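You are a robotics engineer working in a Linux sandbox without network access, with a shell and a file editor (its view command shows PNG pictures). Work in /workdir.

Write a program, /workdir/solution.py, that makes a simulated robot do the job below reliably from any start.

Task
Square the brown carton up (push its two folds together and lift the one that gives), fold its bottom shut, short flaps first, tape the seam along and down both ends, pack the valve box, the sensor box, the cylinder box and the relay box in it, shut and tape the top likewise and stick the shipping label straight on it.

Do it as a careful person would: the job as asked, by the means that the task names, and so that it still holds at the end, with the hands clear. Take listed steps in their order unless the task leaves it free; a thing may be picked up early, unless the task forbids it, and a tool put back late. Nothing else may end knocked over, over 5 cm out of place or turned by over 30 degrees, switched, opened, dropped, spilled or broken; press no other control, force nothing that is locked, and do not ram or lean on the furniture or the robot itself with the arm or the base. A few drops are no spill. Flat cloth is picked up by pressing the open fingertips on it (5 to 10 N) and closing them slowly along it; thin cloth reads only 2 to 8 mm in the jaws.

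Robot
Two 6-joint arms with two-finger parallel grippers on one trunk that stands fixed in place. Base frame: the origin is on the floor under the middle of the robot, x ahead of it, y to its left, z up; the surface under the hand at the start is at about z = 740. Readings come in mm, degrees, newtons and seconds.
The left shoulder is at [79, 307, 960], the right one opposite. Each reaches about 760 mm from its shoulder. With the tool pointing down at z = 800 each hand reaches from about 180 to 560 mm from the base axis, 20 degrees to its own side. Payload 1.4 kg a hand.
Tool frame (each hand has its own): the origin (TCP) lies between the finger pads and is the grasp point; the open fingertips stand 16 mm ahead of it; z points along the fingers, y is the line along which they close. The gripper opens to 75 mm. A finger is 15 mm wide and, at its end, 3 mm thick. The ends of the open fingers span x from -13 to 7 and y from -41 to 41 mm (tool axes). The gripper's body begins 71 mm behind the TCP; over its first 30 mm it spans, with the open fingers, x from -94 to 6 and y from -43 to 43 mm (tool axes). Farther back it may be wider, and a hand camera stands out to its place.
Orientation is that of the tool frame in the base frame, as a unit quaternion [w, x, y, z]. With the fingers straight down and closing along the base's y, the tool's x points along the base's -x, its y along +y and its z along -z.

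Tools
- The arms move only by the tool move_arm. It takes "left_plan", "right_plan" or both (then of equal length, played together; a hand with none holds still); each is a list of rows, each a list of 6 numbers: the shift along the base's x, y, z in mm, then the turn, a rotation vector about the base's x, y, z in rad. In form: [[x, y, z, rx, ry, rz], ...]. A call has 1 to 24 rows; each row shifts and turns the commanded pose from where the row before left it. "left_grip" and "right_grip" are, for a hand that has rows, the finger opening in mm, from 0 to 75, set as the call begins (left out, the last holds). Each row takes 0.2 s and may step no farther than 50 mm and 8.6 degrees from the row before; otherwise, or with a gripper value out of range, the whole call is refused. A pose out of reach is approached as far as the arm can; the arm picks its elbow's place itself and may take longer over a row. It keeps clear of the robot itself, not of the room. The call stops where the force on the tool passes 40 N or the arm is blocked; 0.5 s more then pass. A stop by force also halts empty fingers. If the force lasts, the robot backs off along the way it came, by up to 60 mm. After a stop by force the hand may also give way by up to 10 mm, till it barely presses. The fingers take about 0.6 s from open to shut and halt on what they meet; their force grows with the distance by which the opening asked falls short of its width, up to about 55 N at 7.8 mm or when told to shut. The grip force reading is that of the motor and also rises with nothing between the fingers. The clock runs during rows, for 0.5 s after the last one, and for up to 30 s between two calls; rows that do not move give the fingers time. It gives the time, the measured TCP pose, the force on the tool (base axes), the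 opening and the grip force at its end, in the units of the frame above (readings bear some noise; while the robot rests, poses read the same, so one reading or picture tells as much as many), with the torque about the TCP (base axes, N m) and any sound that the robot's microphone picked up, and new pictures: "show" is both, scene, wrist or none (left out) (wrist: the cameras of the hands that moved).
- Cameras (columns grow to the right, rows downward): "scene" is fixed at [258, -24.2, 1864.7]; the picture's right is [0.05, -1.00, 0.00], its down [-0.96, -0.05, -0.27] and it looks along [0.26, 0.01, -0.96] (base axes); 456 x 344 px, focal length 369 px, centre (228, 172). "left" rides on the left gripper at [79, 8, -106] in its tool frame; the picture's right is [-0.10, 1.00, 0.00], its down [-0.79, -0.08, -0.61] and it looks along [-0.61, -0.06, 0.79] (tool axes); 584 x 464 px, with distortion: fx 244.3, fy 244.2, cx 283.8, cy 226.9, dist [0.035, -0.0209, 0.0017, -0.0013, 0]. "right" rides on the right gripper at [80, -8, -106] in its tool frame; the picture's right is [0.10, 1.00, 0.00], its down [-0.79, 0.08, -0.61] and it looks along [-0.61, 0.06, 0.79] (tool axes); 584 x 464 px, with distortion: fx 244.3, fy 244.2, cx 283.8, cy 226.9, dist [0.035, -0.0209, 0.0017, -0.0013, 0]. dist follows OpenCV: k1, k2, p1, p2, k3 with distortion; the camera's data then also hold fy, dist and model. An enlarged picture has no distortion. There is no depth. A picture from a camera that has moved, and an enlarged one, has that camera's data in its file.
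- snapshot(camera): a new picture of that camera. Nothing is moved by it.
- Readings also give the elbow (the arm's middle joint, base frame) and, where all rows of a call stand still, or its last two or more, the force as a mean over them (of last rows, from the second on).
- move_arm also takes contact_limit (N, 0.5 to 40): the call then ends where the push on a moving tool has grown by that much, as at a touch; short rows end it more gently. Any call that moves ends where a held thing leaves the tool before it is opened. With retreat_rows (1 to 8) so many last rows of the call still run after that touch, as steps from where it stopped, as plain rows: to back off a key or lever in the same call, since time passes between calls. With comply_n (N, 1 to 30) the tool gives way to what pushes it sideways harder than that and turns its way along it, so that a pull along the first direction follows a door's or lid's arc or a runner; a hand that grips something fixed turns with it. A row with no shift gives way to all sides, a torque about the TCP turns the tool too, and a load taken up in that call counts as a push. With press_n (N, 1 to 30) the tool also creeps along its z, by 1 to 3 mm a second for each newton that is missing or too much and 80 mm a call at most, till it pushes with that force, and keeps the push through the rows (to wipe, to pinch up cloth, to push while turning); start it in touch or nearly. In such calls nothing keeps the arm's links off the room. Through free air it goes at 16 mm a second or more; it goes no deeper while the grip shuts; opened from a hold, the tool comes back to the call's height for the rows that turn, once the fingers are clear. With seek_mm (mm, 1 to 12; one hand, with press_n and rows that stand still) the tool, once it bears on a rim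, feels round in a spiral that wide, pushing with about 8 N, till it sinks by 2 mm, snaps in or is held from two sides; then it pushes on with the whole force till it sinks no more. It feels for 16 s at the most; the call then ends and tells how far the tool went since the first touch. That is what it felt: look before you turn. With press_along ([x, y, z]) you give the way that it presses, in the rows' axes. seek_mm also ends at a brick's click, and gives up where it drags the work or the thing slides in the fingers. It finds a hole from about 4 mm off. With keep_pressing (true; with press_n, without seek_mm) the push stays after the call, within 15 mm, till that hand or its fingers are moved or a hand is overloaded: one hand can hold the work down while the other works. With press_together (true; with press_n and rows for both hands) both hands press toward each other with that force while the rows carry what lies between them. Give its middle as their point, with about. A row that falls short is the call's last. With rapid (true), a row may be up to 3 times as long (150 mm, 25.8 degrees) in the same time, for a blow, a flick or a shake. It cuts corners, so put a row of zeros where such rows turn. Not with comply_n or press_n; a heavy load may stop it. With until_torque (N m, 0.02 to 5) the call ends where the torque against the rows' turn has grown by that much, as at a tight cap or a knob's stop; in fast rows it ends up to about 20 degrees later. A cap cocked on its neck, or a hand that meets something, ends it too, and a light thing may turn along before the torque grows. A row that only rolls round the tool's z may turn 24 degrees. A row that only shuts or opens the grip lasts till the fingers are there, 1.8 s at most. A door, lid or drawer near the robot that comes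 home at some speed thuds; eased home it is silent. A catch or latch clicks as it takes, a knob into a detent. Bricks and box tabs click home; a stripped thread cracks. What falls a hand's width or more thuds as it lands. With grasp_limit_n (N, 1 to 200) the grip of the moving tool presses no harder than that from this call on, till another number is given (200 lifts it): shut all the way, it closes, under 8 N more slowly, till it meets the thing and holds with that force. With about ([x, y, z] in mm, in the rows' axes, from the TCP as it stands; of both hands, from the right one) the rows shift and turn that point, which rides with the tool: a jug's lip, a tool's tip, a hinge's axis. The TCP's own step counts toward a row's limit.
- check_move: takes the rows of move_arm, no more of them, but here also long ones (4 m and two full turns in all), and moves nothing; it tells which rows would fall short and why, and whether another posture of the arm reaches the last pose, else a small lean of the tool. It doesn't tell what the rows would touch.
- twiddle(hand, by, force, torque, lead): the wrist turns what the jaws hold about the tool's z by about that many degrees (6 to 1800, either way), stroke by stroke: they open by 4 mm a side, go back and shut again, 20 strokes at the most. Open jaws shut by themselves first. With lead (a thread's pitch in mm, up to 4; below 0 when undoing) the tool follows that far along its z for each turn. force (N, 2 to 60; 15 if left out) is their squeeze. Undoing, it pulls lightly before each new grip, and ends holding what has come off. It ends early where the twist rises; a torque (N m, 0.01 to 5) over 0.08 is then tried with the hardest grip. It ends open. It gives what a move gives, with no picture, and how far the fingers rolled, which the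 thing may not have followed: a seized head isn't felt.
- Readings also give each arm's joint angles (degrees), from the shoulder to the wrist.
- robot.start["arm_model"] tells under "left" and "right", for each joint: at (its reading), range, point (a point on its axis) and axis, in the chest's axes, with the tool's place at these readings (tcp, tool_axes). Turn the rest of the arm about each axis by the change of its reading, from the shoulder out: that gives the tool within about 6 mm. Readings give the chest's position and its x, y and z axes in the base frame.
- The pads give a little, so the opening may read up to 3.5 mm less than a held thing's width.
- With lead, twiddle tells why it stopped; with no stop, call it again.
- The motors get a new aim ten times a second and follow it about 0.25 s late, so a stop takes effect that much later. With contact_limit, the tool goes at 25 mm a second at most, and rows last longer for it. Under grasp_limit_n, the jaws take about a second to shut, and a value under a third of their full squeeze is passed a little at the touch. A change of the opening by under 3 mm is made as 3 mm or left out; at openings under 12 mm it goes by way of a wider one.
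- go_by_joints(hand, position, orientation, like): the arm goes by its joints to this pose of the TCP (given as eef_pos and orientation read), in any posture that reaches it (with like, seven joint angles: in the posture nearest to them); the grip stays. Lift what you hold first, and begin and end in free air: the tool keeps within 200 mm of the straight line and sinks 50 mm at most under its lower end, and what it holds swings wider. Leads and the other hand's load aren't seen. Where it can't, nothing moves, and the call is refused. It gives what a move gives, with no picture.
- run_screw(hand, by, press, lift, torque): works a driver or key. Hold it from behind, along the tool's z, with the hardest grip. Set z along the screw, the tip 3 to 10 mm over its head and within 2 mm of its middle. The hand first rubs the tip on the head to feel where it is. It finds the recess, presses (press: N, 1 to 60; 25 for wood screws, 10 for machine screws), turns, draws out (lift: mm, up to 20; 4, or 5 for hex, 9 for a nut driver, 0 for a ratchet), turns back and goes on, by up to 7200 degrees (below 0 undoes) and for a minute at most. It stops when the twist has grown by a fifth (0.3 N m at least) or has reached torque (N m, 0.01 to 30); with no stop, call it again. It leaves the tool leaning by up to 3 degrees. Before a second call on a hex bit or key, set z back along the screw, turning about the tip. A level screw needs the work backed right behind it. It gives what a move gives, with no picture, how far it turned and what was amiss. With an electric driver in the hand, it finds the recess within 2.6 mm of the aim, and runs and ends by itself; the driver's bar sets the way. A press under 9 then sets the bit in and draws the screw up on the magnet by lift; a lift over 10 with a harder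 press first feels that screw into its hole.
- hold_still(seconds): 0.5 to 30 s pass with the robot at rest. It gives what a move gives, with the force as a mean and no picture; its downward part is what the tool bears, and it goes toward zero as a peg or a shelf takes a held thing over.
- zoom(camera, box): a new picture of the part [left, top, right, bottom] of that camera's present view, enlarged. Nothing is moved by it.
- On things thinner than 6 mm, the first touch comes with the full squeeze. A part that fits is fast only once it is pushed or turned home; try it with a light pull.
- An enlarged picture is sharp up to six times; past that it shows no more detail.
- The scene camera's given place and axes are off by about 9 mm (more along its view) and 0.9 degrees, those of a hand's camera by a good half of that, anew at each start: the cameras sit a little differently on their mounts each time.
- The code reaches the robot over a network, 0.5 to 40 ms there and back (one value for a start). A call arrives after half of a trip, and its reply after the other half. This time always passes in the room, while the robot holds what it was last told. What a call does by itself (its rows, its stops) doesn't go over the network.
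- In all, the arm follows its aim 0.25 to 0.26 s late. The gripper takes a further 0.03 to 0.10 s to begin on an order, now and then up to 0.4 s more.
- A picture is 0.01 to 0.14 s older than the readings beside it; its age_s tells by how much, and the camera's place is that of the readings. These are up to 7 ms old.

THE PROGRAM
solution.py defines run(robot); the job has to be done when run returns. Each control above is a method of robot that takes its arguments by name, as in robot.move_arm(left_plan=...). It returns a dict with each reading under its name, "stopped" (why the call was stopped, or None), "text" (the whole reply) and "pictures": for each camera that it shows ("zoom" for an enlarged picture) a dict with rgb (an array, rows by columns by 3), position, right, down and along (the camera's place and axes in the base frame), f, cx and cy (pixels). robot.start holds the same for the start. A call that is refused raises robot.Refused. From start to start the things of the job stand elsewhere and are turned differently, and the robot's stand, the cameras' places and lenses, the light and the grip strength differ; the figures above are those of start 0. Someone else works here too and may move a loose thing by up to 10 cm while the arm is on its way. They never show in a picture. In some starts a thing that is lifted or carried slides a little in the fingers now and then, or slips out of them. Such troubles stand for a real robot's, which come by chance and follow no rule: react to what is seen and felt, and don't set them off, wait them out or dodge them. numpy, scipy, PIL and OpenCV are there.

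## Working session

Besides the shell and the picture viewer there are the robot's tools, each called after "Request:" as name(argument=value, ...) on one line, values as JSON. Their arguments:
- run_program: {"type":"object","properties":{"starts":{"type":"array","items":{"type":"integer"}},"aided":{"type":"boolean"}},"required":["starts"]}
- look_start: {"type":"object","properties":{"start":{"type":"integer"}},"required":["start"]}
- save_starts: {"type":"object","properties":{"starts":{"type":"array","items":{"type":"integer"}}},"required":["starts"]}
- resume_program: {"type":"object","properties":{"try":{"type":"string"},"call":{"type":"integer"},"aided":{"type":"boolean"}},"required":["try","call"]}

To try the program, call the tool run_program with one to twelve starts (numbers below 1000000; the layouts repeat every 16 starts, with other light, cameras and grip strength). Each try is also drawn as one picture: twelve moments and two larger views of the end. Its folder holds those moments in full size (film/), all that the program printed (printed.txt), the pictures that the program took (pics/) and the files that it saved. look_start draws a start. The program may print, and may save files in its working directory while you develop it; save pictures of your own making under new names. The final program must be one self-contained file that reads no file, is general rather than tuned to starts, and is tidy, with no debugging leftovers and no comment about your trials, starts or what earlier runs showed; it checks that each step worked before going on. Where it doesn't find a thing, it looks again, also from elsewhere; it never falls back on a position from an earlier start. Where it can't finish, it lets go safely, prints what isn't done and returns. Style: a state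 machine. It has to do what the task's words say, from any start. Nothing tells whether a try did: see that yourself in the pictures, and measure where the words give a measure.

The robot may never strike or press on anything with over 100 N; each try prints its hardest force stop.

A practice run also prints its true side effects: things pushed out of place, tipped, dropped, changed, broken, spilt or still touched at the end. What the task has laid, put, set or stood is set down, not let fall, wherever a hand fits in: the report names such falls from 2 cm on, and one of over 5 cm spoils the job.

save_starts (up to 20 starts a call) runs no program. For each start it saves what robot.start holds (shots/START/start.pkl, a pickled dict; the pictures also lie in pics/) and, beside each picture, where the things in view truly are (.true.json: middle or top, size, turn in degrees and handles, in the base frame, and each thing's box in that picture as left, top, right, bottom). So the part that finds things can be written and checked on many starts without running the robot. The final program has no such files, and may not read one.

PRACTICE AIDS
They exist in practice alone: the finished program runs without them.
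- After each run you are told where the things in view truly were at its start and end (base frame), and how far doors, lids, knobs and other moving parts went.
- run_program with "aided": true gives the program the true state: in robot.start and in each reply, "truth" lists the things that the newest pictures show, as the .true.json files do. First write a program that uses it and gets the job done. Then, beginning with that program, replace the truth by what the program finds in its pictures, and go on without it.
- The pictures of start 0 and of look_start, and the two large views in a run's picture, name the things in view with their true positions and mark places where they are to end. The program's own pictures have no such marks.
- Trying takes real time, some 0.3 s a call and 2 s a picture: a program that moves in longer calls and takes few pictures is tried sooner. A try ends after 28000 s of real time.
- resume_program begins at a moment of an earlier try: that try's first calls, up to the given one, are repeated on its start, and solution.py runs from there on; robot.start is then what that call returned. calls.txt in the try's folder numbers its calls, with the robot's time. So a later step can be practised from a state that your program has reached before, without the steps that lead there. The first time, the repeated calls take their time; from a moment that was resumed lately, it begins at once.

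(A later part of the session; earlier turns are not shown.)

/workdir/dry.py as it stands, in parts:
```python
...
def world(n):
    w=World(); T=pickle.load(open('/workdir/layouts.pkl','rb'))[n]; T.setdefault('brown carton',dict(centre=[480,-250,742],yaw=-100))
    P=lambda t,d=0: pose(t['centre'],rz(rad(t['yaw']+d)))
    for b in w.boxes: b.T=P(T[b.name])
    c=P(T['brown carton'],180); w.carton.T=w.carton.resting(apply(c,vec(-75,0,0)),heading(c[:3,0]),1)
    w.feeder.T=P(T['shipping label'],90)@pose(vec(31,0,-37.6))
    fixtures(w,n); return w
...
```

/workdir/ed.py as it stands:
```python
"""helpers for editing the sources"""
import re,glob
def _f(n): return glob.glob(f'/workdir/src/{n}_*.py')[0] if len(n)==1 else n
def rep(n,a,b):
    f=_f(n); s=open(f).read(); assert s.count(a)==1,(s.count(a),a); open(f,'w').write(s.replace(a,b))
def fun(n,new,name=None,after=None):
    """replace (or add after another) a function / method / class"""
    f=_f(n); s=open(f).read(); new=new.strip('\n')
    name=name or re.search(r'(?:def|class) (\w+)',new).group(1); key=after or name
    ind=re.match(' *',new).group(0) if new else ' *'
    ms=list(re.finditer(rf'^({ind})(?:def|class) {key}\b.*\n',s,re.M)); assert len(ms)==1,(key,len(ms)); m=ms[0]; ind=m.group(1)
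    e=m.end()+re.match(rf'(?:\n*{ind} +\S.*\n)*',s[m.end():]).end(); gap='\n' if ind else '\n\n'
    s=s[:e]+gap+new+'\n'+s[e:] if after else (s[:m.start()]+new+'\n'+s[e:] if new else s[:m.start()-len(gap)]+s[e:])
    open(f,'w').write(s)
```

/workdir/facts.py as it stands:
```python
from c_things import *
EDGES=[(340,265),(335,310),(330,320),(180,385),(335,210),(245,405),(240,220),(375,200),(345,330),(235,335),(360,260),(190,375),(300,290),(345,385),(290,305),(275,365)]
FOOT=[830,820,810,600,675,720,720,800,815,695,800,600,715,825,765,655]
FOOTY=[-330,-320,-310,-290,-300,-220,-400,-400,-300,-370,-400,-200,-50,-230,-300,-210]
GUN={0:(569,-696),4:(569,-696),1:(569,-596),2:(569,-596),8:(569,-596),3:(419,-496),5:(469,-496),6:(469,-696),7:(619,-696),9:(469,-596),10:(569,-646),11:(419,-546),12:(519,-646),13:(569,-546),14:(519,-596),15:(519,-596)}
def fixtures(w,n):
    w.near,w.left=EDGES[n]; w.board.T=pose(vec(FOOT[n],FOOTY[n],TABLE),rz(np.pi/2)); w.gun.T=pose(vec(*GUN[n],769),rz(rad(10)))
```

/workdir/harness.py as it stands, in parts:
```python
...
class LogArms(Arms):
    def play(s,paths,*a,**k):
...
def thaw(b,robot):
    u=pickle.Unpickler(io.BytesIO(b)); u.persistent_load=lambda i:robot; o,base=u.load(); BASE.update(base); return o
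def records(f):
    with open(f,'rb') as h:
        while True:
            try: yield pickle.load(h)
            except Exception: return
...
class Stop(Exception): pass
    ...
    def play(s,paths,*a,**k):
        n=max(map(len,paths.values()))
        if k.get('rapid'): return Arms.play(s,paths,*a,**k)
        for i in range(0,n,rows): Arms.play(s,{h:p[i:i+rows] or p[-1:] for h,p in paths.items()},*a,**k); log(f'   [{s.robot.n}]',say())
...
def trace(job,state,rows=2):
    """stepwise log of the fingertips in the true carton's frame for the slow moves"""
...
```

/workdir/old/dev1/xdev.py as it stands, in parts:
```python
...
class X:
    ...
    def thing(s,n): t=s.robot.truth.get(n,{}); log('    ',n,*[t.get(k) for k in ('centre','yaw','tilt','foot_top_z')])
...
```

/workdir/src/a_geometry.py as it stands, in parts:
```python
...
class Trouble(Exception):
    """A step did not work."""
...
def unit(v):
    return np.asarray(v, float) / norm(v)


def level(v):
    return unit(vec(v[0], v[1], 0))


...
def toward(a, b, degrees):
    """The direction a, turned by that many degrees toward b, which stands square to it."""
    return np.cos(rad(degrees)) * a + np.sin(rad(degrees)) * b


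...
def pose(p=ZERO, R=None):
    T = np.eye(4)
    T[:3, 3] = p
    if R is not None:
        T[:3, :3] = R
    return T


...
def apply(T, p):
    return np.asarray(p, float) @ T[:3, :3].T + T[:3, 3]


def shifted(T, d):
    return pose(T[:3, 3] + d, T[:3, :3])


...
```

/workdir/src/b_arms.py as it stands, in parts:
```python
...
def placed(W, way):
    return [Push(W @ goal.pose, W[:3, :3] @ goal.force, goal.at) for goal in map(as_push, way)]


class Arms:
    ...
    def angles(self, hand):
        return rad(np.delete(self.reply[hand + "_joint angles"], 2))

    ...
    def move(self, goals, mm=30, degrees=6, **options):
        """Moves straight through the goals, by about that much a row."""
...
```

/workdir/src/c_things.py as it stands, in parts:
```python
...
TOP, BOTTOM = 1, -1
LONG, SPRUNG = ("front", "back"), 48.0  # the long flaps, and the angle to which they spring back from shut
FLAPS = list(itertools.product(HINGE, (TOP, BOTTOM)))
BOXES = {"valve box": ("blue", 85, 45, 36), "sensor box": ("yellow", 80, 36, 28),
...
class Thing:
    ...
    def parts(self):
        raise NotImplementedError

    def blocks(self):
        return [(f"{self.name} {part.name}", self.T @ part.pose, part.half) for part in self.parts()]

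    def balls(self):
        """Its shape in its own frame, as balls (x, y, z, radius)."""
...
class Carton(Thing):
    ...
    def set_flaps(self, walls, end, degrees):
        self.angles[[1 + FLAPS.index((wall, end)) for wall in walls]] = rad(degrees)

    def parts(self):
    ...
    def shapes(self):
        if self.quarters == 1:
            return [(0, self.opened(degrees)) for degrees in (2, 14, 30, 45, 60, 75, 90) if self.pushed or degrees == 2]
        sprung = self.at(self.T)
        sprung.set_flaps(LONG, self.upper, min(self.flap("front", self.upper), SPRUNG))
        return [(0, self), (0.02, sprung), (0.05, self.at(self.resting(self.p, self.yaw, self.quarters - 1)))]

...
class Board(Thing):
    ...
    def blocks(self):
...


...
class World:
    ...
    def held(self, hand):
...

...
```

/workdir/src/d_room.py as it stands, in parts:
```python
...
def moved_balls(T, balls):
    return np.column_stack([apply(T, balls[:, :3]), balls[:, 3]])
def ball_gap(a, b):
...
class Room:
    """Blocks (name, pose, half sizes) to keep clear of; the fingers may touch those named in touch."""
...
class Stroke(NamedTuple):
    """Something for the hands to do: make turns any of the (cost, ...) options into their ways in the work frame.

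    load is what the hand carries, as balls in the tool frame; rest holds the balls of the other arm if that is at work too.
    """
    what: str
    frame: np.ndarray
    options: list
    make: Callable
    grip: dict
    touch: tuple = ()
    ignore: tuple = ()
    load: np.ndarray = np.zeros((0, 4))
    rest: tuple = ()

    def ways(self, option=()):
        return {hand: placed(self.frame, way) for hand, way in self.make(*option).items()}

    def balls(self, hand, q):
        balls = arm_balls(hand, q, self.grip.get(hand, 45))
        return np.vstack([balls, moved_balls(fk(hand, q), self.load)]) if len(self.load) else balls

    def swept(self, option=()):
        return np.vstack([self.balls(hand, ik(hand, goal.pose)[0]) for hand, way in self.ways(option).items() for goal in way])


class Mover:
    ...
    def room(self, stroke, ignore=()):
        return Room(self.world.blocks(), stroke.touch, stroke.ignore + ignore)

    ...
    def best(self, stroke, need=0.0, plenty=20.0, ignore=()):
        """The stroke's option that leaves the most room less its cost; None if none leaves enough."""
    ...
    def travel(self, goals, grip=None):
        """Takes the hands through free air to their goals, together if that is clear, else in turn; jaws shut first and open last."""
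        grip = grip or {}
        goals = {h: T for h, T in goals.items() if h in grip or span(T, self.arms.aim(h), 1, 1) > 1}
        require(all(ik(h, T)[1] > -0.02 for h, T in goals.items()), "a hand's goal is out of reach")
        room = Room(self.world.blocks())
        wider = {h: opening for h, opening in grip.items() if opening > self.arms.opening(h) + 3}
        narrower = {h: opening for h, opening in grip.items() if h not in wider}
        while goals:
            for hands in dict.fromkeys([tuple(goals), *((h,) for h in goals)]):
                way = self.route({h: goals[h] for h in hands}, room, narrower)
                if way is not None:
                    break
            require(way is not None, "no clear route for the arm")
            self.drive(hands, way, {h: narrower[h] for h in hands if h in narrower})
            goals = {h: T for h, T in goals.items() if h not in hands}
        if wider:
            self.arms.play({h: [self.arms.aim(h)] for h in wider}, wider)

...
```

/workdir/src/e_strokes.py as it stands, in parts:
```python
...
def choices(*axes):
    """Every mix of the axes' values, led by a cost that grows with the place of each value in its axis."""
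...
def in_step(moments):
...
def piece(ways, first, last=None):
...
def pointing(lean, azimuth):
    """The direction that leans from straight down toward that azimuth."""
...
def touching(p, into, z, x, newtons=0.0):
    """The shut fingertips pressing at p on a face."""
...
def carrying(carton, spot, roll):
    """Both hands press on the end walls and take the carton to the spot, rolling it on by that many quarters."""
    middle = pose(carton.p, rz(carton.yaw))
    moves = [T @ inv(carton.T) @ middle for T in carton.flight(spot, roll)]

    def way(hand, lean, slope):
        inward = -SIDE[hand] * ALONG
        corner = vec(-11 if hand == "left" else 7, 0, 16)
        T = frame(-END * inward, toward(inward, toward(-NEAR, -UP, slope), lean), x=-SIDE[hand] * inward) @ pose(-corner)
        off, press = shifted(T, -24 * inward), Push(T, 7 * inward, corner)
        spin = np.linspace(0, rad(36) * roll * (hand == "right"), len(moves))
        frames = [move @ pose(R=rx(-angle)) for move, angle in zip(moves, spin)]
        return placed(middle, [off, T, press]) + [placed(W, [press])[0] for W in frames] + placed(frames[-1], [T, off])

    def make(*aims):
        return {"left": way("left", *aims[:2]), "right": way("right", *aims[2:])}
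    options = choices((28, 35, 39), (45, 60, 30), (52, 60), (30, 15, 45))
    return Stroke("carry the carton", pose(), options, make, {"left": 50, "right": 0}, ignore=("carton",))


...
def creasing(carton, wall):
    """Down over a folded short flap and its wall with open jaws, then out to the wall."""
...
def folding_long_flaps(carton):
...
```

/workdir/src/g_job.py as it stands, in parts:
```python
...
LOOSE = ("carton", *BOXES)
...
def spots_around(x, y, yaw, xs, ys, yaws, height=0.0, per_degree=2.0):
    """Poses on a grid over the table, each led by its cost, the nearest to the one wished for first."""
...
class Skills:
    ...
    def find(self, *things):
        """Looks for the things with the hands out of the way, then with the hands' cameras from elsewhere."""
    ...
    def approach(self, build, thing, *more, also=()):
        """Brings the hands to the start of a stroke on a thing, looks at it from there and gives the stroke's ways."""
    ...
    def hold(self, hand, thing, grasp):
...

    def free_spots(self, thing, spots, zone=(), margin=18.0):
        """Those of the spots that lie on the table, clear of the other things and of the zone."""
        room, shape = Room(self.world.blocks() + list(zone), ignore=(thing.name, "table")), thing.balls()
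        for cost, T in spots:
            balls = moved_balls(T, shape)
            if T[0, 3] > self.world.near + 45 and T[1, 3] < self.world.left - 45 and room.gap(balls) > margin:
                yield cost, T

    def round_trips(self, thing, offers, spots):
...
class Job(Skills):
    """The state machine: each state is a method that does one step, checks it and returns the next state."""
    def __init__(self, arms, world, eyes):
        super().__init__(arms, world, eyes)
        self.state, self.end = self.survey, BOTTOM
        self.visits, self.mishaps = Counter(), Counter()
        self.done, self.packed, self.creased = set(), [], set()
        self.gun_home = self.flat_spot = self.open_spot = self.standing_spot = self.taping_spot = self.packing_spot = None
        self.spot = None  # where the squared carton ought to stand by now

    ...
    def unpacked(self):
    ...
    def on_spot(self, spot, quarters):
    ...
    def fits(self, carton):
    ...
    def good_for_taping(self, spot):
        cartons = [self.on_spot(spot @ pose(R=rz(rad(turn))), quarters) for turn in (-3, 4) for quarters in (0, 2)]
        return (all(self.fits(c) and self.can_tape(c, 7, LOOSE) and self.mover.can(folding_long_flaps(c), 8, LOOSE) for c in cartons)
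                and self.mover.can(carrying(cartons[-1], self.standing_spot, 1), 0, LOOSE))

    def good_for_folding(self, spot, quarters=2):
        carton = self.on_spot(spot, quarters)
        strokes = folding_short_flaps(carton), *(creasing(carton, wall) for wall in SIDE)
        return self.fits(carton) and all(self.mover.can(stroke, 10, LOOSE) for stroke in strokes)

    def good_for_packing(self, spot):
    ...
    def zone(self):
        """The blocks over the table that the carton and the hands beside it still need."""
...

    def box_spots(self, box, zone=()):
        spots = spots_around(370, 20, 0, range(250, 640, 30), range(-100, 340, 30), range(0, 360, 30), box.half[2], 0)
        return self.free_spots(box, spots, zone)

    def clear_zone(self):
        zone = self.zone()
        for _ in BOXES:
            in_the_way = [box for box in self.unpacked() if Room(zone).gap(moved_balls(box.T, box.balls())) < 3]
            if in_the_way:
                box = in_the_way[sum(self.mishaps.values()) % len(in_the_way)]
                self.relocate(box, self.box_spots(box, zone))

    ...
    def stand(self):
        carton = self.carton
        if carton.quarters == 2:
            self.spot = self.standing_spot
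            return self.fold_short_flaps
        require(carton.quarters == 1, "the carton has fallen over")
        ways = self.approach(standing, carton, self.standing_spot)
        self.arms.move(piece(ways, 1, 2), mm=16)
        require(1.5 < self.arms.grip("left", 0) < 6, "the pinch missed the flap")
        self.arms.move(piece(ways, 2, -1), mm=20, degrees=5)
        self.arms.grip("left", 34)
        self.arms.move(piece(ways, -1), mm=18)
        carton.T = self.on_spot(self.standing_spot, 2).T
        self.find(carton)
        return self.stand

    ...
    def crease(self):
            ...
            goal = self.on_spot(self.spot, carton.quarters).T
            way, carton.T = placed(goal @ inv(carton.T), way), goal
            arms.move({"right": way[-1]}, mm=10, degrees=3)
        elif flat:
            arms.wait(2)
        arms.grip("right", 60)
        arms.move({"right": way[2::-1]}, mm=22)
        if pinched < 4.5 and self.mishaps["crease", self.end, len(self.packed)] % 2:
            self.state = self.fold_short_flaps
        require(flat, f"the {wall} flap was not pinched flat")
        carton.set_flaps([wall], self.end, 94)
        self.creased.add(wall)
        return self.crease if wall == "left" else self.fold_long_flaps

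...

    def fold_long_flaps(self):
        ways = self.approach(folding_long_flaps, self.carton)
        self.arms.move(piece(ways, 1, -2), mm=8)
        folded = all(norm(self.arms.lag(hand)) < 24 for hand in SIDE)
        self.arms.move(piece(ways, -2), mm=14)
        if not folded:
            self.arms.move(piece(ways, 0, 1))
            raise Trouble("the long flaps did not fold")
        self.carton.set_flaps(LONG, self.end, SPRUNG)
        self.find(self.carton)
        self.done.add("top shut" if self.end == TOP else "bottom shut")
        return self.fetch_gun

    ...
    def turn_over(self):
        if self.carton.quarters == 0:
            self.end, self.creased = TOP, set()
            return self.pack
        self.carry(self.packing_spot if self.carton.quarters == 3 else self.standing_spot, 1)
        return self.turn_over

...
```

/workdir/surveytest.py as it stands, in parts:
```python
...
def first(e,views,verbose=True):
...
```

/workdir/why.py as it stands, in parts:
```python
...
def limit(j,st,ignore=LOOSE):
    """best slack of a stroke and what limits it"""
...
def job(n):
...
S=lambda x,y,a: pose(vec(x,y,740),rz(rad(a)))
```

```bash
cd /workdir; cat > /tmp/e.py <<'E'
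from ed import *
rep('d','''            for hands in dict.fromkeys([tuple(goals), *((h,) for h in goals)]):''',
'''            in_turn = sorted(goals, key=lambda h: -ball_gap(self.balls(h, ik(h, goals[h])[0]), self.balls(OTHER[h])))
            for hands in dict.fromkeys([tuple(goals), *((h,) for h in in_turn)]):''')
fun('e','''
def folding(carton, pair, hand, steps=TO_THE_FLAP + FOLDING + OFF_THE_FLAP):
    """The hand folds the flap on its side; the other one backs the opposite wall with what the table's friction does not hold."""
    out, half = (SIDE[hand] * ALONG, HALF_LENGTH) if pair == SHORT else (-SIDE[hand] * NEAR, HALF_WIDTH)

    def make(left_lean, azimuth, right_lean, turn):
        def aims(degrees):
            if pair == LONG:
                return {"left": (pointing(left_lean, azimuth), ALONG), "right": (pointing(right_lean, -70), toward(ALONG, NEAR, turn))}
            steeper = 0.14 * max(degrees, 0)
            return {"left": (pointing(left_lean - steeper, azimuth), -toward(ALONG, NEAR, azimuth)),
                    "right": (pointing(right_lean - steeper, 0) - turn * NEAR, NEAR)}

        def moment(degrees, newtons):
            face = toward(out, UP, degrees)
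            hinge = (half + BOARD / 2) * out + (HINGE[pair[0]] - HALF_HEIGHT) * UP
            fold = touching(hinge + LEVER * toward(UP, -out, degrees) + BOARD / 2 * face, -face, *aims(degrees)[hand], newtons)
            unheld = max(newtons * face @ (out - 0.5 * UP) - 0.6, 0)
            back = touching(-(half + BOARD + 20 * (degrees < 0)) * out - 18 * UP, out, *aims(0)[OTHER[hand]], unheld)
            return {hand: fold._replace(force=fold.force - 0.15 * newtons * UP), OTHER[hand]: back}
        return in_step([moment(*step) for step in steps])
    options = (choices((55, 62, 48), (180, 190, 170), (45, 37), (0.5, 0.35, 0.7)) if pair == SHORT
               else choices((52, 44), (160, 150, 171, 140), (40, 48, 32), (110, 130, 90)))
    wall = carton.wall_at(pair, hand)
    return Stroke(f"fold the {wall} flap", carton.lid(), options, make, SHUT, ("carton",), (f"carton {wall}",))
''',name='folding_short_flaps')
fun('e','''
LEVER = 63.0  # how far from its hinge a flap is pushed; the steps of folding are (the flap's angle, the push on it)
TO_THE_FLAP = [(-24, 0), (0, 0)]
FOLDING = [(30, 6), (60, 6), (90, 6)]
OFF_THE_FLAP = [(80, 0), (55, 0), (20, 0), (-24, 0)]
''',name='on_flap')
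fun('e','',name='folding_long_flaps')
rep('c','''LONG, SPRUNG = ("front", "back"), 48.0  # the long flaps, and the angle to which they spring back from shut
''','''SHORT, LONG = ("left", "right"), ("front", "back")
SPRUNG = {SHORT: 58.0, LONG: 48.0}  # the angle to which a folded flap springs back
''')
rep('c','self.upper), SPRUNG))','self.upper), SPRUNG[LONG]))')
fun('c','''
    def wall_at(self, pair, hand):
        """The wall of this pair that is on that hand's side; the far one counts as the left hand's."""
        return pair[(hand == "right") != (pair == LONG and self.upper == BOTTOM)]
''',after='upper')
fun('g','''
    def fold(self, pair, hand, final, newtons):
        """Flaps differ and the arms are soft, so each push starts from where the fingers show that flap and carton have got to."""
        arms, carton, other = self.arms, self.carton, OTHER[hand]
        arms.move(piece(self.approach(folding, carton, pair, hand), 1, 2), mm=10)
        chosen, degrees, slid = self.chosen, 0.0, ZERO
        across = level(arms.tip(other) - arms.tip(hand))

        def follow(steps, mm):
            ways = folding(carton, pair, hand, steps).ways(chosen)
            arms.move({hand: placed(pose(slid), ways[hand]), other: ways[other]}, mm=mm)
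        for _ in range(14):
            aim = min(degrees + 16, final)
            follow([(aim, newtons)], 10)
            before, slid = slid, max(-arms.lag(other) @ across, 0) * across
            short = deg((arms.lag(hand) + slid - before) @ unit(arms.goal[hand].force) / LEVER)
            degrees, newtons = max(aim - short, 0), np.clip(newtons + 0.12 * short, 2, 12)
            if degrees > final - 9 or norm(slid) > 45:
                break
        if degrees < final - 20:
            arms.move({hand: shifted(arms.now(hand), (carton.lid()[2, 3] + FLAP + 10 - arms.tip(hand)[2]) * UP), other: arms.now(other)}, mm=14)
            raise Trouble(f"the {carton.wall_at(pair, hand)} flap did not fold")
        follow(OFF_THE_FLAP, 16)
        carton.T = shifted(carton.T, slid)
        carton.set_flaps([carton.wall_at(pair, hand)], self.end, SPRUNG[pair])
        self.folded.add((pair, hand))

    def fold_short_flaps(self):
        for hand in SIDE:
            if (SHORT, hand) not in self.folded:
                self.fold(SHORT, hand, 112, 4.5)
        return self.crease
''',name='fold_short_flaps')
fun('g','''
    def fold_long_flaps(self):
        for hand in SIDE:
            if (LONG, hand) not in self.folded:
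                self.fold(LONG, hand, 90, 6)
        self.find(self.carton)
        self.done.add("top shut" if self.end == TOP else "bottom shut")
        return self.fetch_gun
''')
rep('g','self.done, self.packed, self.creased = set(), [], set()','self.done, self.packed, self.folded, self.creased = set(), [], set(), set()')
rep('g','self.end, self.creased = TOP, set()','self.end, self.folded, self.creased = TOP, set(), set()')
rep('g','''            self.state = self.fold_short_flaps
''','''            self.folded.discard((SHORT, wall))
            self.state = self.fold_short_flaps
''')
rep('g','self.mover.can(folding_long_flaps(c), 8, LOOSE)','self.can_fold(c, LONG, 6)')
fun('g','''
    def can_fold(self, carton, pair, need):
        carton = carton.at(carton.T)
        carton.set_flaps(SHORT, carton.upper, 94 * (pair == LONG))
        halfway = carton.at(carton.T)
        halfway.set_flaps([carton.wall_at(pair, "left")], carton.upper, SPRUNG[pair])
        return all(self.mover.can(folding(c, pair, hand), need, tuple(BOXES)) for hand, c in zip(SIDE, (carton, halfway)))
''',after='fits')
fun('g','''
    def good_for_folding(self, spot, quarters=2):
        carton = self.on_spot(spot, quarters)
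        return self.fits(carton) and self.can_fold(carton, SHORT, 10) and all(self.mover.can(creasing(carton, wall), 10, LOOSE) for wall in SHORT)
''')
E
PYTHONPATH=. python /tmp/e.py; grep -n "def can_fold" -A8 src/g_job.py | head -3
```

```text
242:    def can_fold(self, carton, pair, need):
243-        carton = carton.at(carton.T)
244-        carton.set_flaps(SHORT, carton.upper, 94 * (pair == LONG))
```

```bash
cd /workdir; cat > /tmp/e.py <<'E'
from ed import *
rep('d','''    load is what the hand carries, as balls in the tool frame; rest holds the balls of the other arm if that is at work too.''',
'''    load is what the hand carries, as balls in the tool frame; rest holds the balls of the other arm if that is at work too;
    blocks are those to keep clear of besides the world's.''')
rep('d','''    rest: tuple = ()
''','''    rest: tuple = ()
    blocks: tuple = ()
''')
rep('d','Room(self.world.blocks(), stroke.touch','Room([*self.world.blocks(), *stroke.blocks], stroke.touch')
rep('e','''    return Stroke(f"fold the {wall} flap", carton.lid(), options, make, SHUT, ("carton",), (f"carton {wall}",))''',
'''    others = [("card", T, half) for name, T, half in carton.blocks() if wall not in name]
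    return Stroke(f"fold the {wall} flap", carton.lid(), options, make, SHUT, ("card",), ("carton",), blocks=others)''')
rep('g','need, tuple(BOXES)) for hand','need, LOOSE) for hand')
rep('e','options = choices((28, 35, 39), (45, 60, 30), (52, 60), (30, 15, 45))','options = choices((28, 35, 39), (45, 60, 30), (52, 60, 68), (30, 15, 45))')
fun('g','''
    def free_spots(self, thing, spots, zone=(), margin=18.0):
        """Those of the spots that lie on the table, clear of the other things and of the zone."""
        room, shape = Room(self.world.blocks() + list(zone), ignore=(thing.name, "table")), thing.balls()
        for cost, T in spots:
            if T[0, 3] > self.world.near + 35 and T[1, 3] < self.world.left - 30 and room.gap(moved_balls(T, shape)) > margin:
                yield cost, T
''')
fun('g','''
    def box_spots(self, box, zone=()):
        """Free spots for a box, the roomy ones first."""
        for margin in (18, 8):
            spots = spots_around(370, 20, 0, range(250, 680, 22), range(-100, 340, 22), range(0, 360, 30), box.half[2], 0)
            yield from self.free_spots(box, spots, zone, margin)
''')
rep('g','''            in_the_way = [box for box in self.unpacked() if Room(zone).gap(moved_balls(box.T, box.balls())) < 3]
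''','''            in_the_way = [box for box in self.unpacked() if Room(zone).gap(moved_balls(box.T, box.balls())) < 3]
            in_the_way.sort(key=lambda box: -box.half[0])
''')
E
PYTHONPATH=. python /tmp/e.py; cat > t1.py <<'E'
from why import *
j=job(3); j.carton.angles[0]=rad(90)
for q in (2,):
  for x,y,a in ((455,-150,125),(455,-150,133),(470,-150,135),(430,-150,128),(490,-170,128)):
    c=j.on_spot(S(x,y,a),q); c.set_flaps(SHORT,c.upper,94); o=[limit(j,folding(c,LONG,'left')),j.mover.best(folding(c,LONG,'left'),ignore=LOOSE)]
    c.set_flaps([c.wall_at(LONG,'left')],c.upper,48); print(x,y,a,*o,limit(j,folding(c,LONG,'right')),j.mover.best(folding(c,LONG,'right'),ignore=LOOSE),limit(j,carrying(c,S(430,-130,118),1)))
for x,y,a in ((430,-130,118),(440,-230,112),(485,-130,112)):
    c=j.on_spot(S(x,y,a),2); print(x,y,a,limit(j,folding(c,SHORT,'left')),end=' '); c.set_flaps(['left'],c.upper,58); print(limit(j,folding(c,SHORT,'right')))
c=j.on_spot(S(450,0,90),2); print([(p.name,apply(c.T,p.pose[:3,3])) for p in c.parts() if p.name==c.wall_at(LONG,'left')+' wall'])
c=j.on_spot(S(450,0,90),0); print([(p.name,apply(c.T,p.pose[:3,3])) for p in c.parts() if p.name==c.wall_at(LONG,'left')+' wall'])
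E
python t1.py
```

```text
455 -150 125 21(l0:Jreach) [52, 171, 48, 110] 22(l0:Jreach) [52, 160, 40, 110] 35(r0:J5)
455 -150 133 24(r1:b20-card) [52, 160, 48, 110] 33(l1:b18-card) [52, 160, 40, 110] 23(r0:b17-board)
470 -150 135 24(r1:b20-card) [52, 160, 48, 110] 33(l1:b18-card) [52, 160, 40, 110] 1(r0:b17-board)
430 -150 128 24(r1:b20-card) [52, 160, 48, 110] 33(l1:b18-card) [52, 160, 40, 110] 31(r0:J5)
490 -170 128 -47(l0:Jreach) None 17(l1:b18-card) [52, 171, 40, 110] 6(r0:b17-board)
430 -130 118 28(r0:J4) 12(r4:b18-card)
440 -230 112 28(r1:b19-card) 10(r4:b18-card)
485 -130 112 28(r1:b19-card) 12(r4:b18-card)
[('back wall', array([527.,  -0., 867.]))]
[('front wall', array([527.,  -0., 792.]))]
```

```bash
cd /workdir; sed -i 's/self.can_fold(carton, SHORT, 10)/self.can_fold(carton, SHORT, 8)/' src/g_job.py; cat > solution.py <<'E'
import sys; sys.path.insert(0,'/workdir')
from harness import *
def run(robot):
    fold=Job.fold
    def f2(s,*a):
        p=LogArms.play; trace(s,None,24)
        try: fold(s,*a)
        finally: LogArms.play=p
    Job.fold=f2
    def first(j): j.folded=set()
    play(robot,resume=('066_start7',85) if robot.start['time']>130 else ('066_start5',49),first=first,until='fetch_gun',mishaps=1)
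E
```

```text
(no output)
```

Request:
resume_program(try="066_start7", call=85, aided=true)

```text
start 7: the program ran to its end; ended at 188 s after 50 calls; force stops 0; side effects: none; picture: runs/068_start7/film.png
truly, at the start (base frame, mm): brown carton middle [547.0, -290.0, 742.0], turned -105.0 degrees; valve box middle [527.0, 158.0, 758.0], turned -95.0 degrees; brown carton inside top [504.0, -278.0, 818.0], turned -105.0 degrees; sensor box middle [637.0, -102.0, 754.0], turned 167.0 degrees; cylinder box middle [498.0, 29.0, 756.0], turned 55.0 degrees; relay box middle [664.0, 148.0, 757.0], turned 91.0 degrees; shipping label middle [740.0, -58.0, 815.0], turned -75.0 degrees; brown carton front bottom flap middle [461.0, -266.0, 742.0], turned to 0.0 degrees (shut 90.0, open 0.0); brown carton back bottom flap middle [421.0, -411.0, 751.0], turned to 0.0 degrees (shut 90.0, open 0.0); brown carton left bottom flap middle [474.0, -234.0, 748.0], turned to 0.0 degrees (shut 90.0, open 0.0); brown carton back wall middle [507.0, -434.0, 751.0], turned to 178.0 degrees (shut 90.0, open 0.0); brown carton left wall middle [556.0, -256.0, 748.0], turned to 2.0 degrees (shut 90.0, open 0.0); brown carton front top flap middle [632.0, -314.0, 742.0], turned to 0.0 degrees (shut 90.0, open 0.0); brown carton left top flap middle [638.0, -279.0, 748.0], turned to 0.0 degrees (shut 90.0, open 0.0); brown carton back top flap middle [592.0, -458.0, 751.0], turned to 0.0 degrees (shut 90.0, open 0.0)
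truly, at the end (base frame, mm): brown carton middle [427.0, -216.0, 866.0], turned -34.0 degrees; valve box middle [527.0, 158.0, 758.0], turned -95.0 degrees; brown carton inside top [470.0, -152.0, 911.0], turned -34.0 degrees; sensor box middle [637.0, -102.0, 754.0], turned 167.0 degrees; cylinder box middle [426.0, 174.0, 756.0], turned 60.0 degrees; relay box middle [664.0, 148.0, 757.0], turned 91.0 degrees; shipping label middle [740.0, -58.0, 815.0], turned -75.0 degrees
truly, parts that move: brown carton front bottom flap turns from 90 (shut) to 0 (open) degrees: 0 at the start, -1.3 to 90.2 on the way, 44.6 at the end; brown carton back bottom flap turns from 90 (shut) to 0 (open) degrees: 0 at the start, 0 to 24.9 on the way, 10 at the end; brown carton left bottom flap turns from 90 (shut) to 0 (open) degrees: 0 at the start, 0 to 100.1 on the way, 99.9 at the end; brown carton back wall turns from 90 (shut) to 0 (open) degrees: 178 at the start, 91.4 to 178 on the way, 92.6 at the end; brown carton left wall turns from 90 (shut) to 0 (open) degrees: 2 at the start, 2 to 88.6 on the way, 87.4 at the end; brown carton front top flap turns from 90 (shut) to 0 (open) degrees: 0 at the start, 0 to 6.8 on the way, 0.8 at the end; brown carton left top flap turns from 90 (shut) to 0 (open) degrees: 0 at the start, 0 to 1.3 on the way, 1.2 at the end; brown carton back top flap turns from 90 (shut) to 0 (open) degrees: 0 at the start, -3 to 8.9 on the way, 1.2 at the end
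```

```bash
cd /workdir; ./lg 068_start7 90 | cut -c1-170 | sed 's/roll-\?180 //'
```

```text
 [90] look lr cpu0.4 carton (469,-151,866) y132 sq89 lb94 rb95 err [1.5 0.2 0] [0 0 -0.7] 375/382;
 [91] L at[-1 -111 43] lag[-1 2 9] F[0 0 0] R at[2 106 -21] lag[-1 -2 2] F[0 0 0] C[1 1 0] y133 sq89 lb100 rb97
 [93] L at[-1 -87 53] lag[0 3 7] F[0 0 0] R at[2 85 -21] lag[-1 -1 2] F[0 0 0] C[1 1 0] y133 sq88 lb100 rb97
 [95] L at[-2 -70 50] lag[-3 2 9] F[-1 6 -3] R at[3 81 -19] lag[0 3 0] F[0 -3 1] C[2 2 0] y136 sq87 lb100 rb97 fb2 bb11
 [97] L at[-2 -68 48] lag[-3 17 6] F[0 7 -4] R at[3 81 -19] lag[0 1 0] F[0 -2 1] C[2 3 0] y135 sq87 lb100 rb97 fb3 bb13
 [99] L at[-1 -67 42] lag[-5 23 8] F[-2 8 -6] R at[3 82 -19] lag[0 0 0] F[0 -2 0] C[2 4 0] y136 sq87 lb100 rb97 fb3 bb15
 [101] L at[-1 -67 34] lag[-4 27 11] F[-1 8 -7] R at[3 81 -20] lag[0 -2 1] F[0 -2 0] C[2 6 0] y135 sq87 lb100 rb97 fb4 bb18 ft3
 [103] L at[1 -68 25] lag[-6 33 13] F[-1 8 -9] R at[4 81 -21] lag[0 -5 2] F[0 -2 0] C[2 10 0] y136 sq87 lb100 rb97 fb5 bb20 ft6 bt-3
 [105] L at[2 -70 18] lag[-8 44 10] F[-3 8 -11] R at[3 82 -22] lag[0 -7 3] F[0 -3 -1] C[2 11 0] y136 sq87 lb100 rb97 fb6 bb23 ft7 bt-3
 [107] L at[2 -70 16] lag[-8 50 -1] F[-6 7 -15] R at[3 82 -22] lag[0 -7 3] F[0 -3 -1] C[2 11 0] y136 sq87 lb100 rb97 fb6 bb24 ft7 bt-3
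 [109] L at[2 -70 15] lag[-8 53 -9] F[-9 6 -18] R at[3 82 -22] lag[0 -7 3] F[0 -3 -1] C[2 11 0] y136 sq87 lb100 rb97 fb6 bb25 ft7 bt-3
 [111] L at[-13 -109 52] lag[-1 1 0] F[0 0 0] R at[8 99 -21] lag[-1 -2 2] F[0 0 0] C[4 8 0] y138 sq87 lb100 rb97 bb10
 refuted valve box 0/10
 search valve box 0.00 None
 [117] look rl cpu0.7 carton (462,-154,867) y137 sq87 lb94 rb95 bb47 err [2.1 -0.1 0.2] [-0.1 0 -0.6] 255/370;
 [118] L at[1 -107 -32] lag[-3 2 13] F[0 0 0] R at[0 111 48] lag[-1 1 3] F[0 1 1] C[2 1 0] y138 sq87 lb100 rb97 bb10
 [120] L at[0 -87 -25] lag[-2 3 6] F[-1 1 -1] R at[0 84 59] lag[-1 1 2] F[0 1 2] C[2 1 0] y138 sq87 lb100 rb97 bb10
 [122] L at[1 -80 -31] lag[-3 -3 6] F[0 4 0] R at[13 60 55] lag[4 7 -1] F[0 -5 -3] C[-9 -1 5] y146 roll-176 sq88 lb100 rb97 fb14 bb10
 [124] L at[0 -81 -29] lag[-3 4 7] F[0 3 1] R at[12 50 49] lag[5 -1 -1] F[1 -5 -6] C[-9 -8 2] y146 roll-177 sq88 lb100 rb97 fb28 bb10 bt8
 [126] L at[0 -81 -28] lag[-3 6 8] F[0 2 0] R at[12 36 37] lag[2 -2 2] F[0 -4 -5] C[-9 -8 2] y146 roll-178 sq88 lb100 rb97 fb47 bb10 bt9
 [128] L at[1 -80 -26] lag[-2 7 8] F[1 1 1] R at[12 32 25] lag[2 -6 4] F[0 -4 -7] C[-9 -11 -1] y146 sq89 lb100 rb97 fb62 bb10 bt9
 [130] L at[1 -81 -25] lag[-2 7 7] F[1 1 1] R at[13 27 5] lag[0 -8 9] F[1 -1 -5] C[-9 -10 -1] y146 sq89 lb100 rb97 fb90 bb10 bt8
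 [132] L at[-5 -97 -18] lag[0 0 0] F[0 0 0] R at[25 110 49] lag[-1 0 2] F[0 1 2] C[-8 -7 0] y146 sq87 lb100 rb97 fb45 bb10
 [134] park t188 L lag[1 0 -1] F[0 0 -1] g0.0 R lag[-2 -1 1] F[-1 0 -1] g0.0 | ?
 search carton 0.43 (468,-106,818) y57 roll90 sq87 lb94 rb95 fb48 bb47
 [135] look cpu1.6 carton (464,-106,818) y55 roll90 sq91 lb94 rb95 fb48 bb46 err ? 161/229;
== [135] fetch_gun t188 wall37 pics26
== [135] end t188 wall37 pics26
```

```bash
cd /workdir; cat > t1.py <<'E'
from replay import *
np.set_printoptions(precision=2,suppress=True,linewidth=200)
for run in ('066_start3','066_start5','066_start7','059_start9'):
    D={h:[] for h in SIDE}
    for k,n,d in records(f'/workdir/runs/{run}/rec.pkl'):
        if k in('look','state'):
            try: j=thaw(d['job'],None)
            except Exception as e: continue
            A=j.arms
            for h in SIDE:
                if not A.goal[h].force.any() and not j.world.held(h): D[h].append(tuple(np.r_[deg(A.sent[h]-A.angles(h)),A.lead[h]/FRICTION_LAG].round(2)))
    for h in SIDE:
        X=np.array(sorted(set(D[h]))); e,l=X[:,:6],X[:,6:]
        print(run,h[0],len(X),*[f'J{i+1} {np.median(e[l[:,i]>.99,i]):.2f}±{np.std(e[l[:,i]>.99,i]):.2f}/{np.median(e[l[:,i]<-.99,i]):.2f}±{np.std(e[l[:,i]<-.99,i]):.2f}' for i in range(5)])
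E
python t1.py 2>/dev/null
```

```text
066_start3 l 33 J1 0.19±0.14/-0.20±0.12 J2 0.76±0.13/-0.60±0.38 J3 0.66±0.27/-0.41±0.15 J4 0.39±0.15/-0.68±0.49 J5 0.37±0.22/-0.44±0.14
066_start3 r 30 J1 0.31±0.12/-0.23±0.12 J2 0.86±0.09/-0.76±0.08 J3 0.28±0.28/-0.51±0.39 J4 0.61±0.14/-0.35±0.19 J5 0.44±0.24/-0.50±0.14
066_start5 l 26 J1 0.23±0.17/-0.19±0.25 J2 0.72±0.25/-0.42±0.56 J3 0.45±0.35/-0.46±0.96 J4 0.41±1.69/-0.52±0.71 J5 0.40±0.15/-0.41±0.32
066_start5 r 27 J1 0.22±0.14/-0.19±0.12 J2 0.39±0.42/-0.94±0.33 J3 0.53±0.69/-0.01±0.73 J4 0.39±0.55/-0.68±0.60 J5 0.35±0.23/-0.39±0.17
066_start7 l 49 J1 0.27±0.29/-0.22±0.14 J2 0.69±0.22/-0.52±0.31 J3 0.45±0.37/-0.42±0.46 J4 0.62±0.18/-0.61±0.82 J5 0.36±0.25/-0.44±0.15
066_start7 r 51 J1 0.18±0.21/-0.20±0.17 J2 0.82±0.36/-0.65±0.44 J3 0.58±0.54/-0.79±0.74 J4 0.54±0.36/-0.37±0.45 J5 0.46±0.35/-0.63±0.24
059_start9 l 21 J1 0.23±0.22/-0.42±0.19 J2 0.47±0.48/-0.91±0.26 J3 0.64±0.26/-0.26±0.31 J4 0.44±0.27/-0.71±0.68 J5 0.53±0.20/-0.41±0.20
059_start9 r 19 J1 0.30±0.10/-0.11±0.09 J2 0.88±0.39/-0.70±0.20 J3 0.40±0.47/-0.78±0.43 J4 0.66±0.23/-0.69±0.42 J5 0.45±0.32/-0.52±0.14
```

```bash
cd /workdir; cat > /tmp/e.py <<'E'
from ed import *
rep('e','''LEVER = 63.0  # how far from its hinge a flap is pushed; the steps of folding are (the flap's angle, the push on it)
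TO_THE_FLAP = [(-24, 0), (0, 0)]
FOLDING = [(30, 6), (60, 6), (90, 6)]
''','''LEVER, LEAD = 64.0, 16.0  # how far from its hinge a flap is pushed, and by how many degrees the finger's goal runs ahead of it
TO_THE_FLAP = [(-24, 0), (-3, 0)]  # steps are (the finger's angle, its push, its distance from the hinge)
FOLDING = [(30, 6), (60, 6), (90, 6)]
''')
fun('e','''
def hinge_of(pair, hand):
    """The middle of the hinge on that hand's side, and the way out from there."""
    out, half = (SIDE[hand] * ALONG, HALF_LENGTH) if pair == SHORT else (-SIDE[hand] * NEAR, HALF_WIDTH)
    return (half + BOARD / 2) * out + (HINGE[pair[0]] - HALF_HEIGHT) * UP, out


def folding(carton, pair, hands, steps=TO_THE_FLAP + FOLDING + OFF_THE_FLAP):
    """These hands fold the flaps on their sides; a hand left over backs its wall with what the table's friction does not hold."""
    def make(left_lean, azimuth, right_lean, turn):
        def aims(degrees):
            if pair == LONG:
                return {"left": (pointing(left_lean, azimuth), ALONG), "right": (pointing(right_lean, -70), toward(ALONG, NEAR, turn))}
            steeper = 0.14 * max(degrees, 0)
            return {"left": (pointing(left_lean - steeper, azimuth), -toward(ALONG, NEAR, azimuth)),
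                    "right": (pointing(right_lean - steeper, 0) - turn * NEAR, NEAR)}

        def goal(hand, degrees, newtons, lever=LEVER):
            hinge, out = hinge_of(pair, hand)
            face, push = toward(out, UP, degrees), -newtons * toward(out, UP, degrees - LEAD + 8 * (len(hands) == 1))
            if hand in hands:
                return touching(hinge + lever * toward(UP, -out, degrees) + BOARD / 2 * face, -face, *aims(degrees)[hand])._replace(force=push)
            away = np.interp(degrees, (-24, -3), (22, BOARD / 2))
            return touching(hinge + away * out - 12 * UP, -out, *aims(0)[hand], max(push @ (0.5 * UP - out) - 1, 0))
        return {hand: [goal(hand, *step) for step in steps] for hand in SIDE}
    options = (choices((55, 62, 48), (180, 190, 170), (45, 37), (0.5, 0.35, 0.7)) if pair == SHORT
               else choices((52, 44), (171, 160, 178, 150), (40, 48, 32), (110, 130, 90)))
    folded = tuple(f"carton {carton.wall_at(pair, hand)}" for hand in hands)
    others = [("card", T, half) for name, T, half in carton.blocks() if not name.startswith(folded)]
    return Stroke("fold the flaps", carton.lid(), options, make, SHUT, ("card",), ("carton",), blocks=others)
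''',name='folding')
fun('g','''
    def on_flap(self, pair, hand, slid):
        """The flap's angle and the distance from its hinge that this hand's fingertips show."""
        hinge, out = hinge_of(pair, hand)
        p = apply(inv(self.carton.lid()), self.arms.tip(hand) - slid) - hinge
        lever = np.hypot(p @ out, p[2])
        return max(deg(np.arctan2(-p @ out, p[2]) + 5 / lever), 0), lever

    def fold(self, pair, hands, final, newtons):
        """Flaps differ and the arms are soft, so each push starts from where the fingers have got to."""
        arms, carton = self.arms, self.carton
        arms.move(piece(self.approach(folding, carton, pair, hands), 1, 2), mm=10)
        backer = next((hand for hand in SIDE if hand not in hands), None)
        steps, slid = {hand: [(0, newtons, LEVER)] for hand in hands}, ZERO

        def follow(mm):
            ways = {hand: folding(carton, pair, hands, steps.get(hand, steps[hands[0]])).ways(self.chosen)[hand] for hand in SIDE}
            arms.move({hand: placed(pose(slid * (hand in hands)), way) for hand, way in ways.items()}, mm=mm)
        for _ in range(16):
            got = {hand: self.on_flap(pair, hand, slid) for hand in hands}
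            hindmost = min(got.values())[0]
            if hindmost > final - 8 or norm(slid) > 45 or not all(30 < lever < 88 for _, lever in got.values()):
                break
            for hand, (degrees, lever) in got.items():
                (aim, push, reach), = steps[hand]
                steps[hand] = [(min(degrees + LEAD, hindmost + 1.5 * LEAD, final), np.clip(push + 0.12 * (aim - degrees), 2, 12),
                                np.clip(reach + 0.6 * (LEVER - lever), LEVER - 10, LEVER + 14))]
            follow(10)
            if backer:
                out = carton.lid()[:3, :3] @ hinge_of(pair, backer)[1]
                slid = max(-arms.lag(backer) @ out, 0) * out
        if hindmost < final - 20:
            arms.move({hand: arms.now(hand) for hand in SIDE})
            arms.move({hand: shifted(arms.aim(hand), (carton.lid()[2, 3] + FLAP + 12 - arms.tip(hand)[2]) * UP) for hand in hands}, mm=14)
            raise Trouble("the flaps did not fold")
        steps = dict.fromkeys(hands, OFF_THE_FLAP)
        follow(16)
        carton.T = shifted(carton.T, slid)
        carton.set_flaps([carton.wall_at(pair, hand) for hand in hands], self.end, SPRUNG[pair])
''',name='fold')
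fun('g','''
    def fold_short_flaps(self):
        for hand in SIDE:
            if hand not in self.folded:
                self.fold(SHORT, [hand], 112, 4.5)
                self.folded.add(hand)
        return self.crease
''')
rep('g','''        for hand in SIDE:
            if (LONG, hand) not in self.folded:
                self.fold(LONG, hand, 90, 6)
''','''        self.fold(LONG, list(SIDE), 90, 6.5)
''')
rep('g','self.folded.discard((SHORT, wall))','self.folded.discard(wall)')
E
PYTHONPATH=. python /tmp/e.py
```

```text
(no output)
```

Request:
resume_program(try="066_start7", call=85, aided=true)

```text
start 7: the program ran to its end; ended at 176 s after 24 calls; force stops 0; side effects: none; picture: runs/069_start7/film.png
truly, at the start (base frame, mm): brown carton middle [547.0, -290.0, 742.0], turned -105.0 degrees; valve box middle [527.0, 158.0, 758.0], turned -95.0 degrees; brown carton inside top [504.0, -278.0, 818.0], turned -105.0 degrees; sensor box middle [637.0, -102.0, 754.0], turned 167.0 degrees; cylinder box middle [498.0, 29.0, 756.0], turned 55.0 degrees; relay box middle [664.0, 148.0, 757.0], turned 91.0 degrees; shipping label middle [740.0, -58.0, 815.0], turned -75.0 degrees; brown carton front bottom flap middle [461.0, -266.0, 742.0], turned to 0.0 degrees (shut 90.0, open 0.0); brown carton back bottom flap middle [421.0, -411.0, 751.0], turned to 0.0 degrees (shut 90.0, open 0.0); brown carton left bottom flap middle [474.0, -234.0, 748.0], turned to 0.0 degrees (shut 90.0, open 0.0); brown carton back wall middle [507.0, -434.0, 751.0], turned to 178.0 degrees (shut 90.0, open 0.0); brown carton left wall middle [556.0, -256.0, 748.0], turned to 2.0 degrees (shut 90.0, open 0.0); brown carton front top flap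 middle [632.0, -314.0, 742.0], turned to 0.0 degrees (shut 90.0, open 0.0); brown carton left top flap middle [638.0, -279.0, 748.0], turned to 0.0 degrees (shut 90.0, open 0.0); brown carton back top flap middle [592.0, -458.0, 751.0], turned to 0.0 degrees (shut 90.0, open 0.0)
truly, at the end (base frame, mm): brown carton middle [491.0, -20.0, 895.0], turned -96.0 degrees; valve box middle [527.0, 158.0, 758.0], turned -95.0 degrees; sensor box middle [637.0, -102.0, 754.0], turned 167.0 degrees; cylinder box middle [426.0, 174.0, 756.0], turned 60.0 degrees; relay box middle [664.0, 148.0, 757.0], turned 91.0 degrees; shipping label middle [740.0, -58.0, 815.0], turned -75.0 degrees; brown carton left top flap middle [418.0, 96.0, 818.0], turned to 1.2 degrees (shut 90.0, open 0.0); brown carton left wall middle [502.0, 88.0, 818.0], turned to 87.4 degrees (shut 90.0, open 0.0); brown carton front top flap middle [403.0, -11.0, 895.0], turned to -0.0 degrees (shut 90.0, open 0.0)
truly, parts that move: brown carton front bottom flap turns from 90 (shut) to 0 (open) degrees: 0 at the start, -1.3 to 82.4 on the way, 40.3 at the end; brown carton back bottom flap turns from 90 (shut) to 0 (open) degrees: 0 at the start, 0 to 63.6 on the way, 21.4 at the end; brown carton left bottom flap turns from 90 (shut) to 0 (open) degrees: 0 at the start, 0 to 100.1 on the way, 99.9 at the end; brown carton back wall turns from 90 (shut) to 0 (open) degrees: 178 at the start, 91.4 to 178 on the way, 92.6 at the end; brown carton left wall turns from 90 (shut) to 0 (open) degrees: 2 at the start, 2 to 88.6 on the way, 87.4 at the end; brown carton front top flap turns from 90 (shut) to 0 (open) degrees: 0 at the start, -2.5 to 2.4 on the way, -0 at the end; brown carton left top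 flap turns from 90 (shut) to 0 (open) degrees: 0 at the start, 0 to 1.3 on the way, 1.2 at the end; brown carton back top flap turns from 90 (shut) to 0 (open) degrees: 0 at the start, -0.1 to 10.7 on the way, 2 at the end
```

Request:
resume_program(try="066_start5", call=49, aided=true)

```text
start 5: the program ran to its end; ended at 184 s after 91 calls; force stops 0; side effects: none; picture: runs/070_start5/film.png
truly, at the start (base frame, mm): brown carton middle [420.0, -105.0, 742.0], turned -90.0 degrees; valve box middle [462.0, 112.0, 758.0], turned 30.0 degrees; brown carton inside top [375.0, -105.0, 818.0], turned -90.0 degrees; sensor box middle [295.0, 196.0, 754.0], turned 174.0 degrees; cylinder box middle [303.0, 260.0, 756.0], turned 0.0 degrees; relay box middle [389.0, 335.0, 757.0], turned -121.0 degrees; shipping label middle [565.0, 110.0, 815.0], turned -90.0 degrees; brown carton left bottom flap middle [335.0, -70.0, 748.0], turned to 0.0 degrees (shut 90.0, open 0.0); brown carton front bottom flap middle [331.0, -105.0, 742.0], turned to 0.0 degrees (shut 90.0, open 0.0); brown carton left wall middle [420.0, -70.0, 748.0], turned to 2.0 degrees (shut 90.0, open 0.0); brown carton back bottom flap middle [331.0, -255.0, 751.0], turned to 0.0 degrees (shut 90.0, open 0.0); brown carton left top flap middle [505.0, -70.0, 748.0], turned to 0.0 degrees (shut 90.0, open 0.0); brown carton front top flap middle [509.0, -105.0, 742.0], turned to 0.0 degrees (shut 90.0, open 0.0); brown carton back wall middle [420.0, -255.0, 751.0], turned to 178.0 degrees (shut 90.0, open 0.0); label feeder middle [596.0, 110.0, 777.0], turned -90.0 degrees; brown carton back top flap middle [509.0, -255.0, 751.0], turned to 0.0 degrees (shut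 90.0, open 0.0)
truly, at the end (base frame, mm): brown carton middle [309.0, -313.0, 742.0], turned -49.0 degrees; valve box middle [395.0, 173.0, 758.0], turned 88.0 degrees; sensor box middle [295.0, 196.0, 754.0], turned 174.0 degrees; cylinder box middle [303.0, 260.0, 756.0], turned 0.0 degrees; relay box middle [389.0, 335.0, 757.0], turned -121.0 degrees; shipping label middle [565.0, 110.0, 815.0], turned -90.0 degrees; brown carton back bottom flap middle [255.0, -369.0, 869.0], turned to 43.7 degrees (shut 90.0, open 0.0); brown carton right bottom flap middle [327.0, -400.0, 820.0], turned to 95.0 degrees (shut 90.0, open 0.0); brown carton front bottom flap middle [250.0, -364.0, 768.0], turned to 43.8 degrees (shut 90.0, open 0.0); brown carton back wall middle [314.0, -318.0, 895.0], turned to 92.6 degrees (shut 90.0, open 0.0); brown carton right wall middle [385.0, -400.0, 819.0], turned to 87.4 degrees (shut 90.0, open 0.0); brown carton left bottom flap middle [231.0, -287.0, 817.0], turned to 97.0 degrees (shut 90.0, open 0.0); brown carton left wall middle [238.0, -231.0, 819.0], turned to 87.4 degrees (shut 90.0, open 0.0); brown carton back top flap middle [381.0, -260.0, 895.0], turned to 0.7 degrees (shut 90.0, open 0.0); red tape gun middle [469.0, -496.0, 769.0], turned 10.0 degrees; brown carton right top flap middle [449.0, -344.0, 818.0], turned to 0.0 degrees (shut 90.0, open 0.0)
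truly, parts that move: brown carton left bottom flap turns from 90 (shut) to 0 (open) degrees: 0 at the start, 0 to 172 on the way, 97 at the end; brown carton front bottom flap turns from 90 (shut) to 0 (open) degrees: 0 at the start, -2.3 to 88.5 on the way, 43.8 at the end; brown carton left wall turns from 90 (shut) to 0 (open) degrees: 2 at the start, 2 to 135 on the way, 87.4 at the end; brown carton back bottom flap turns from 90 (shut) to 0 (open) degrees: 0 at the start, -10.8 to 90.5 on the way, 43.7 at the end; brown carton left top flap turns from 90 (shut) to 0 (open) degrees: 0 at the start, 0 to 2.2 on the way, 1.2 at the end; brown carton front top flap turns from 90 (shut) to 0 (open) degrees: 0 at the start, -0.5 to 2.6 on the way, 2.6 at the end; brown carton back wall turns from 90 (shut) to 0 (open) degrees: 178 at the start, 45 to 178 on the way, 92.6 at the end; brown carton back top flap turns from 90 (shut) to 0 (open) degrees: 0 at the start, 0 to 2.6 on the way, 0.7 at the end
```

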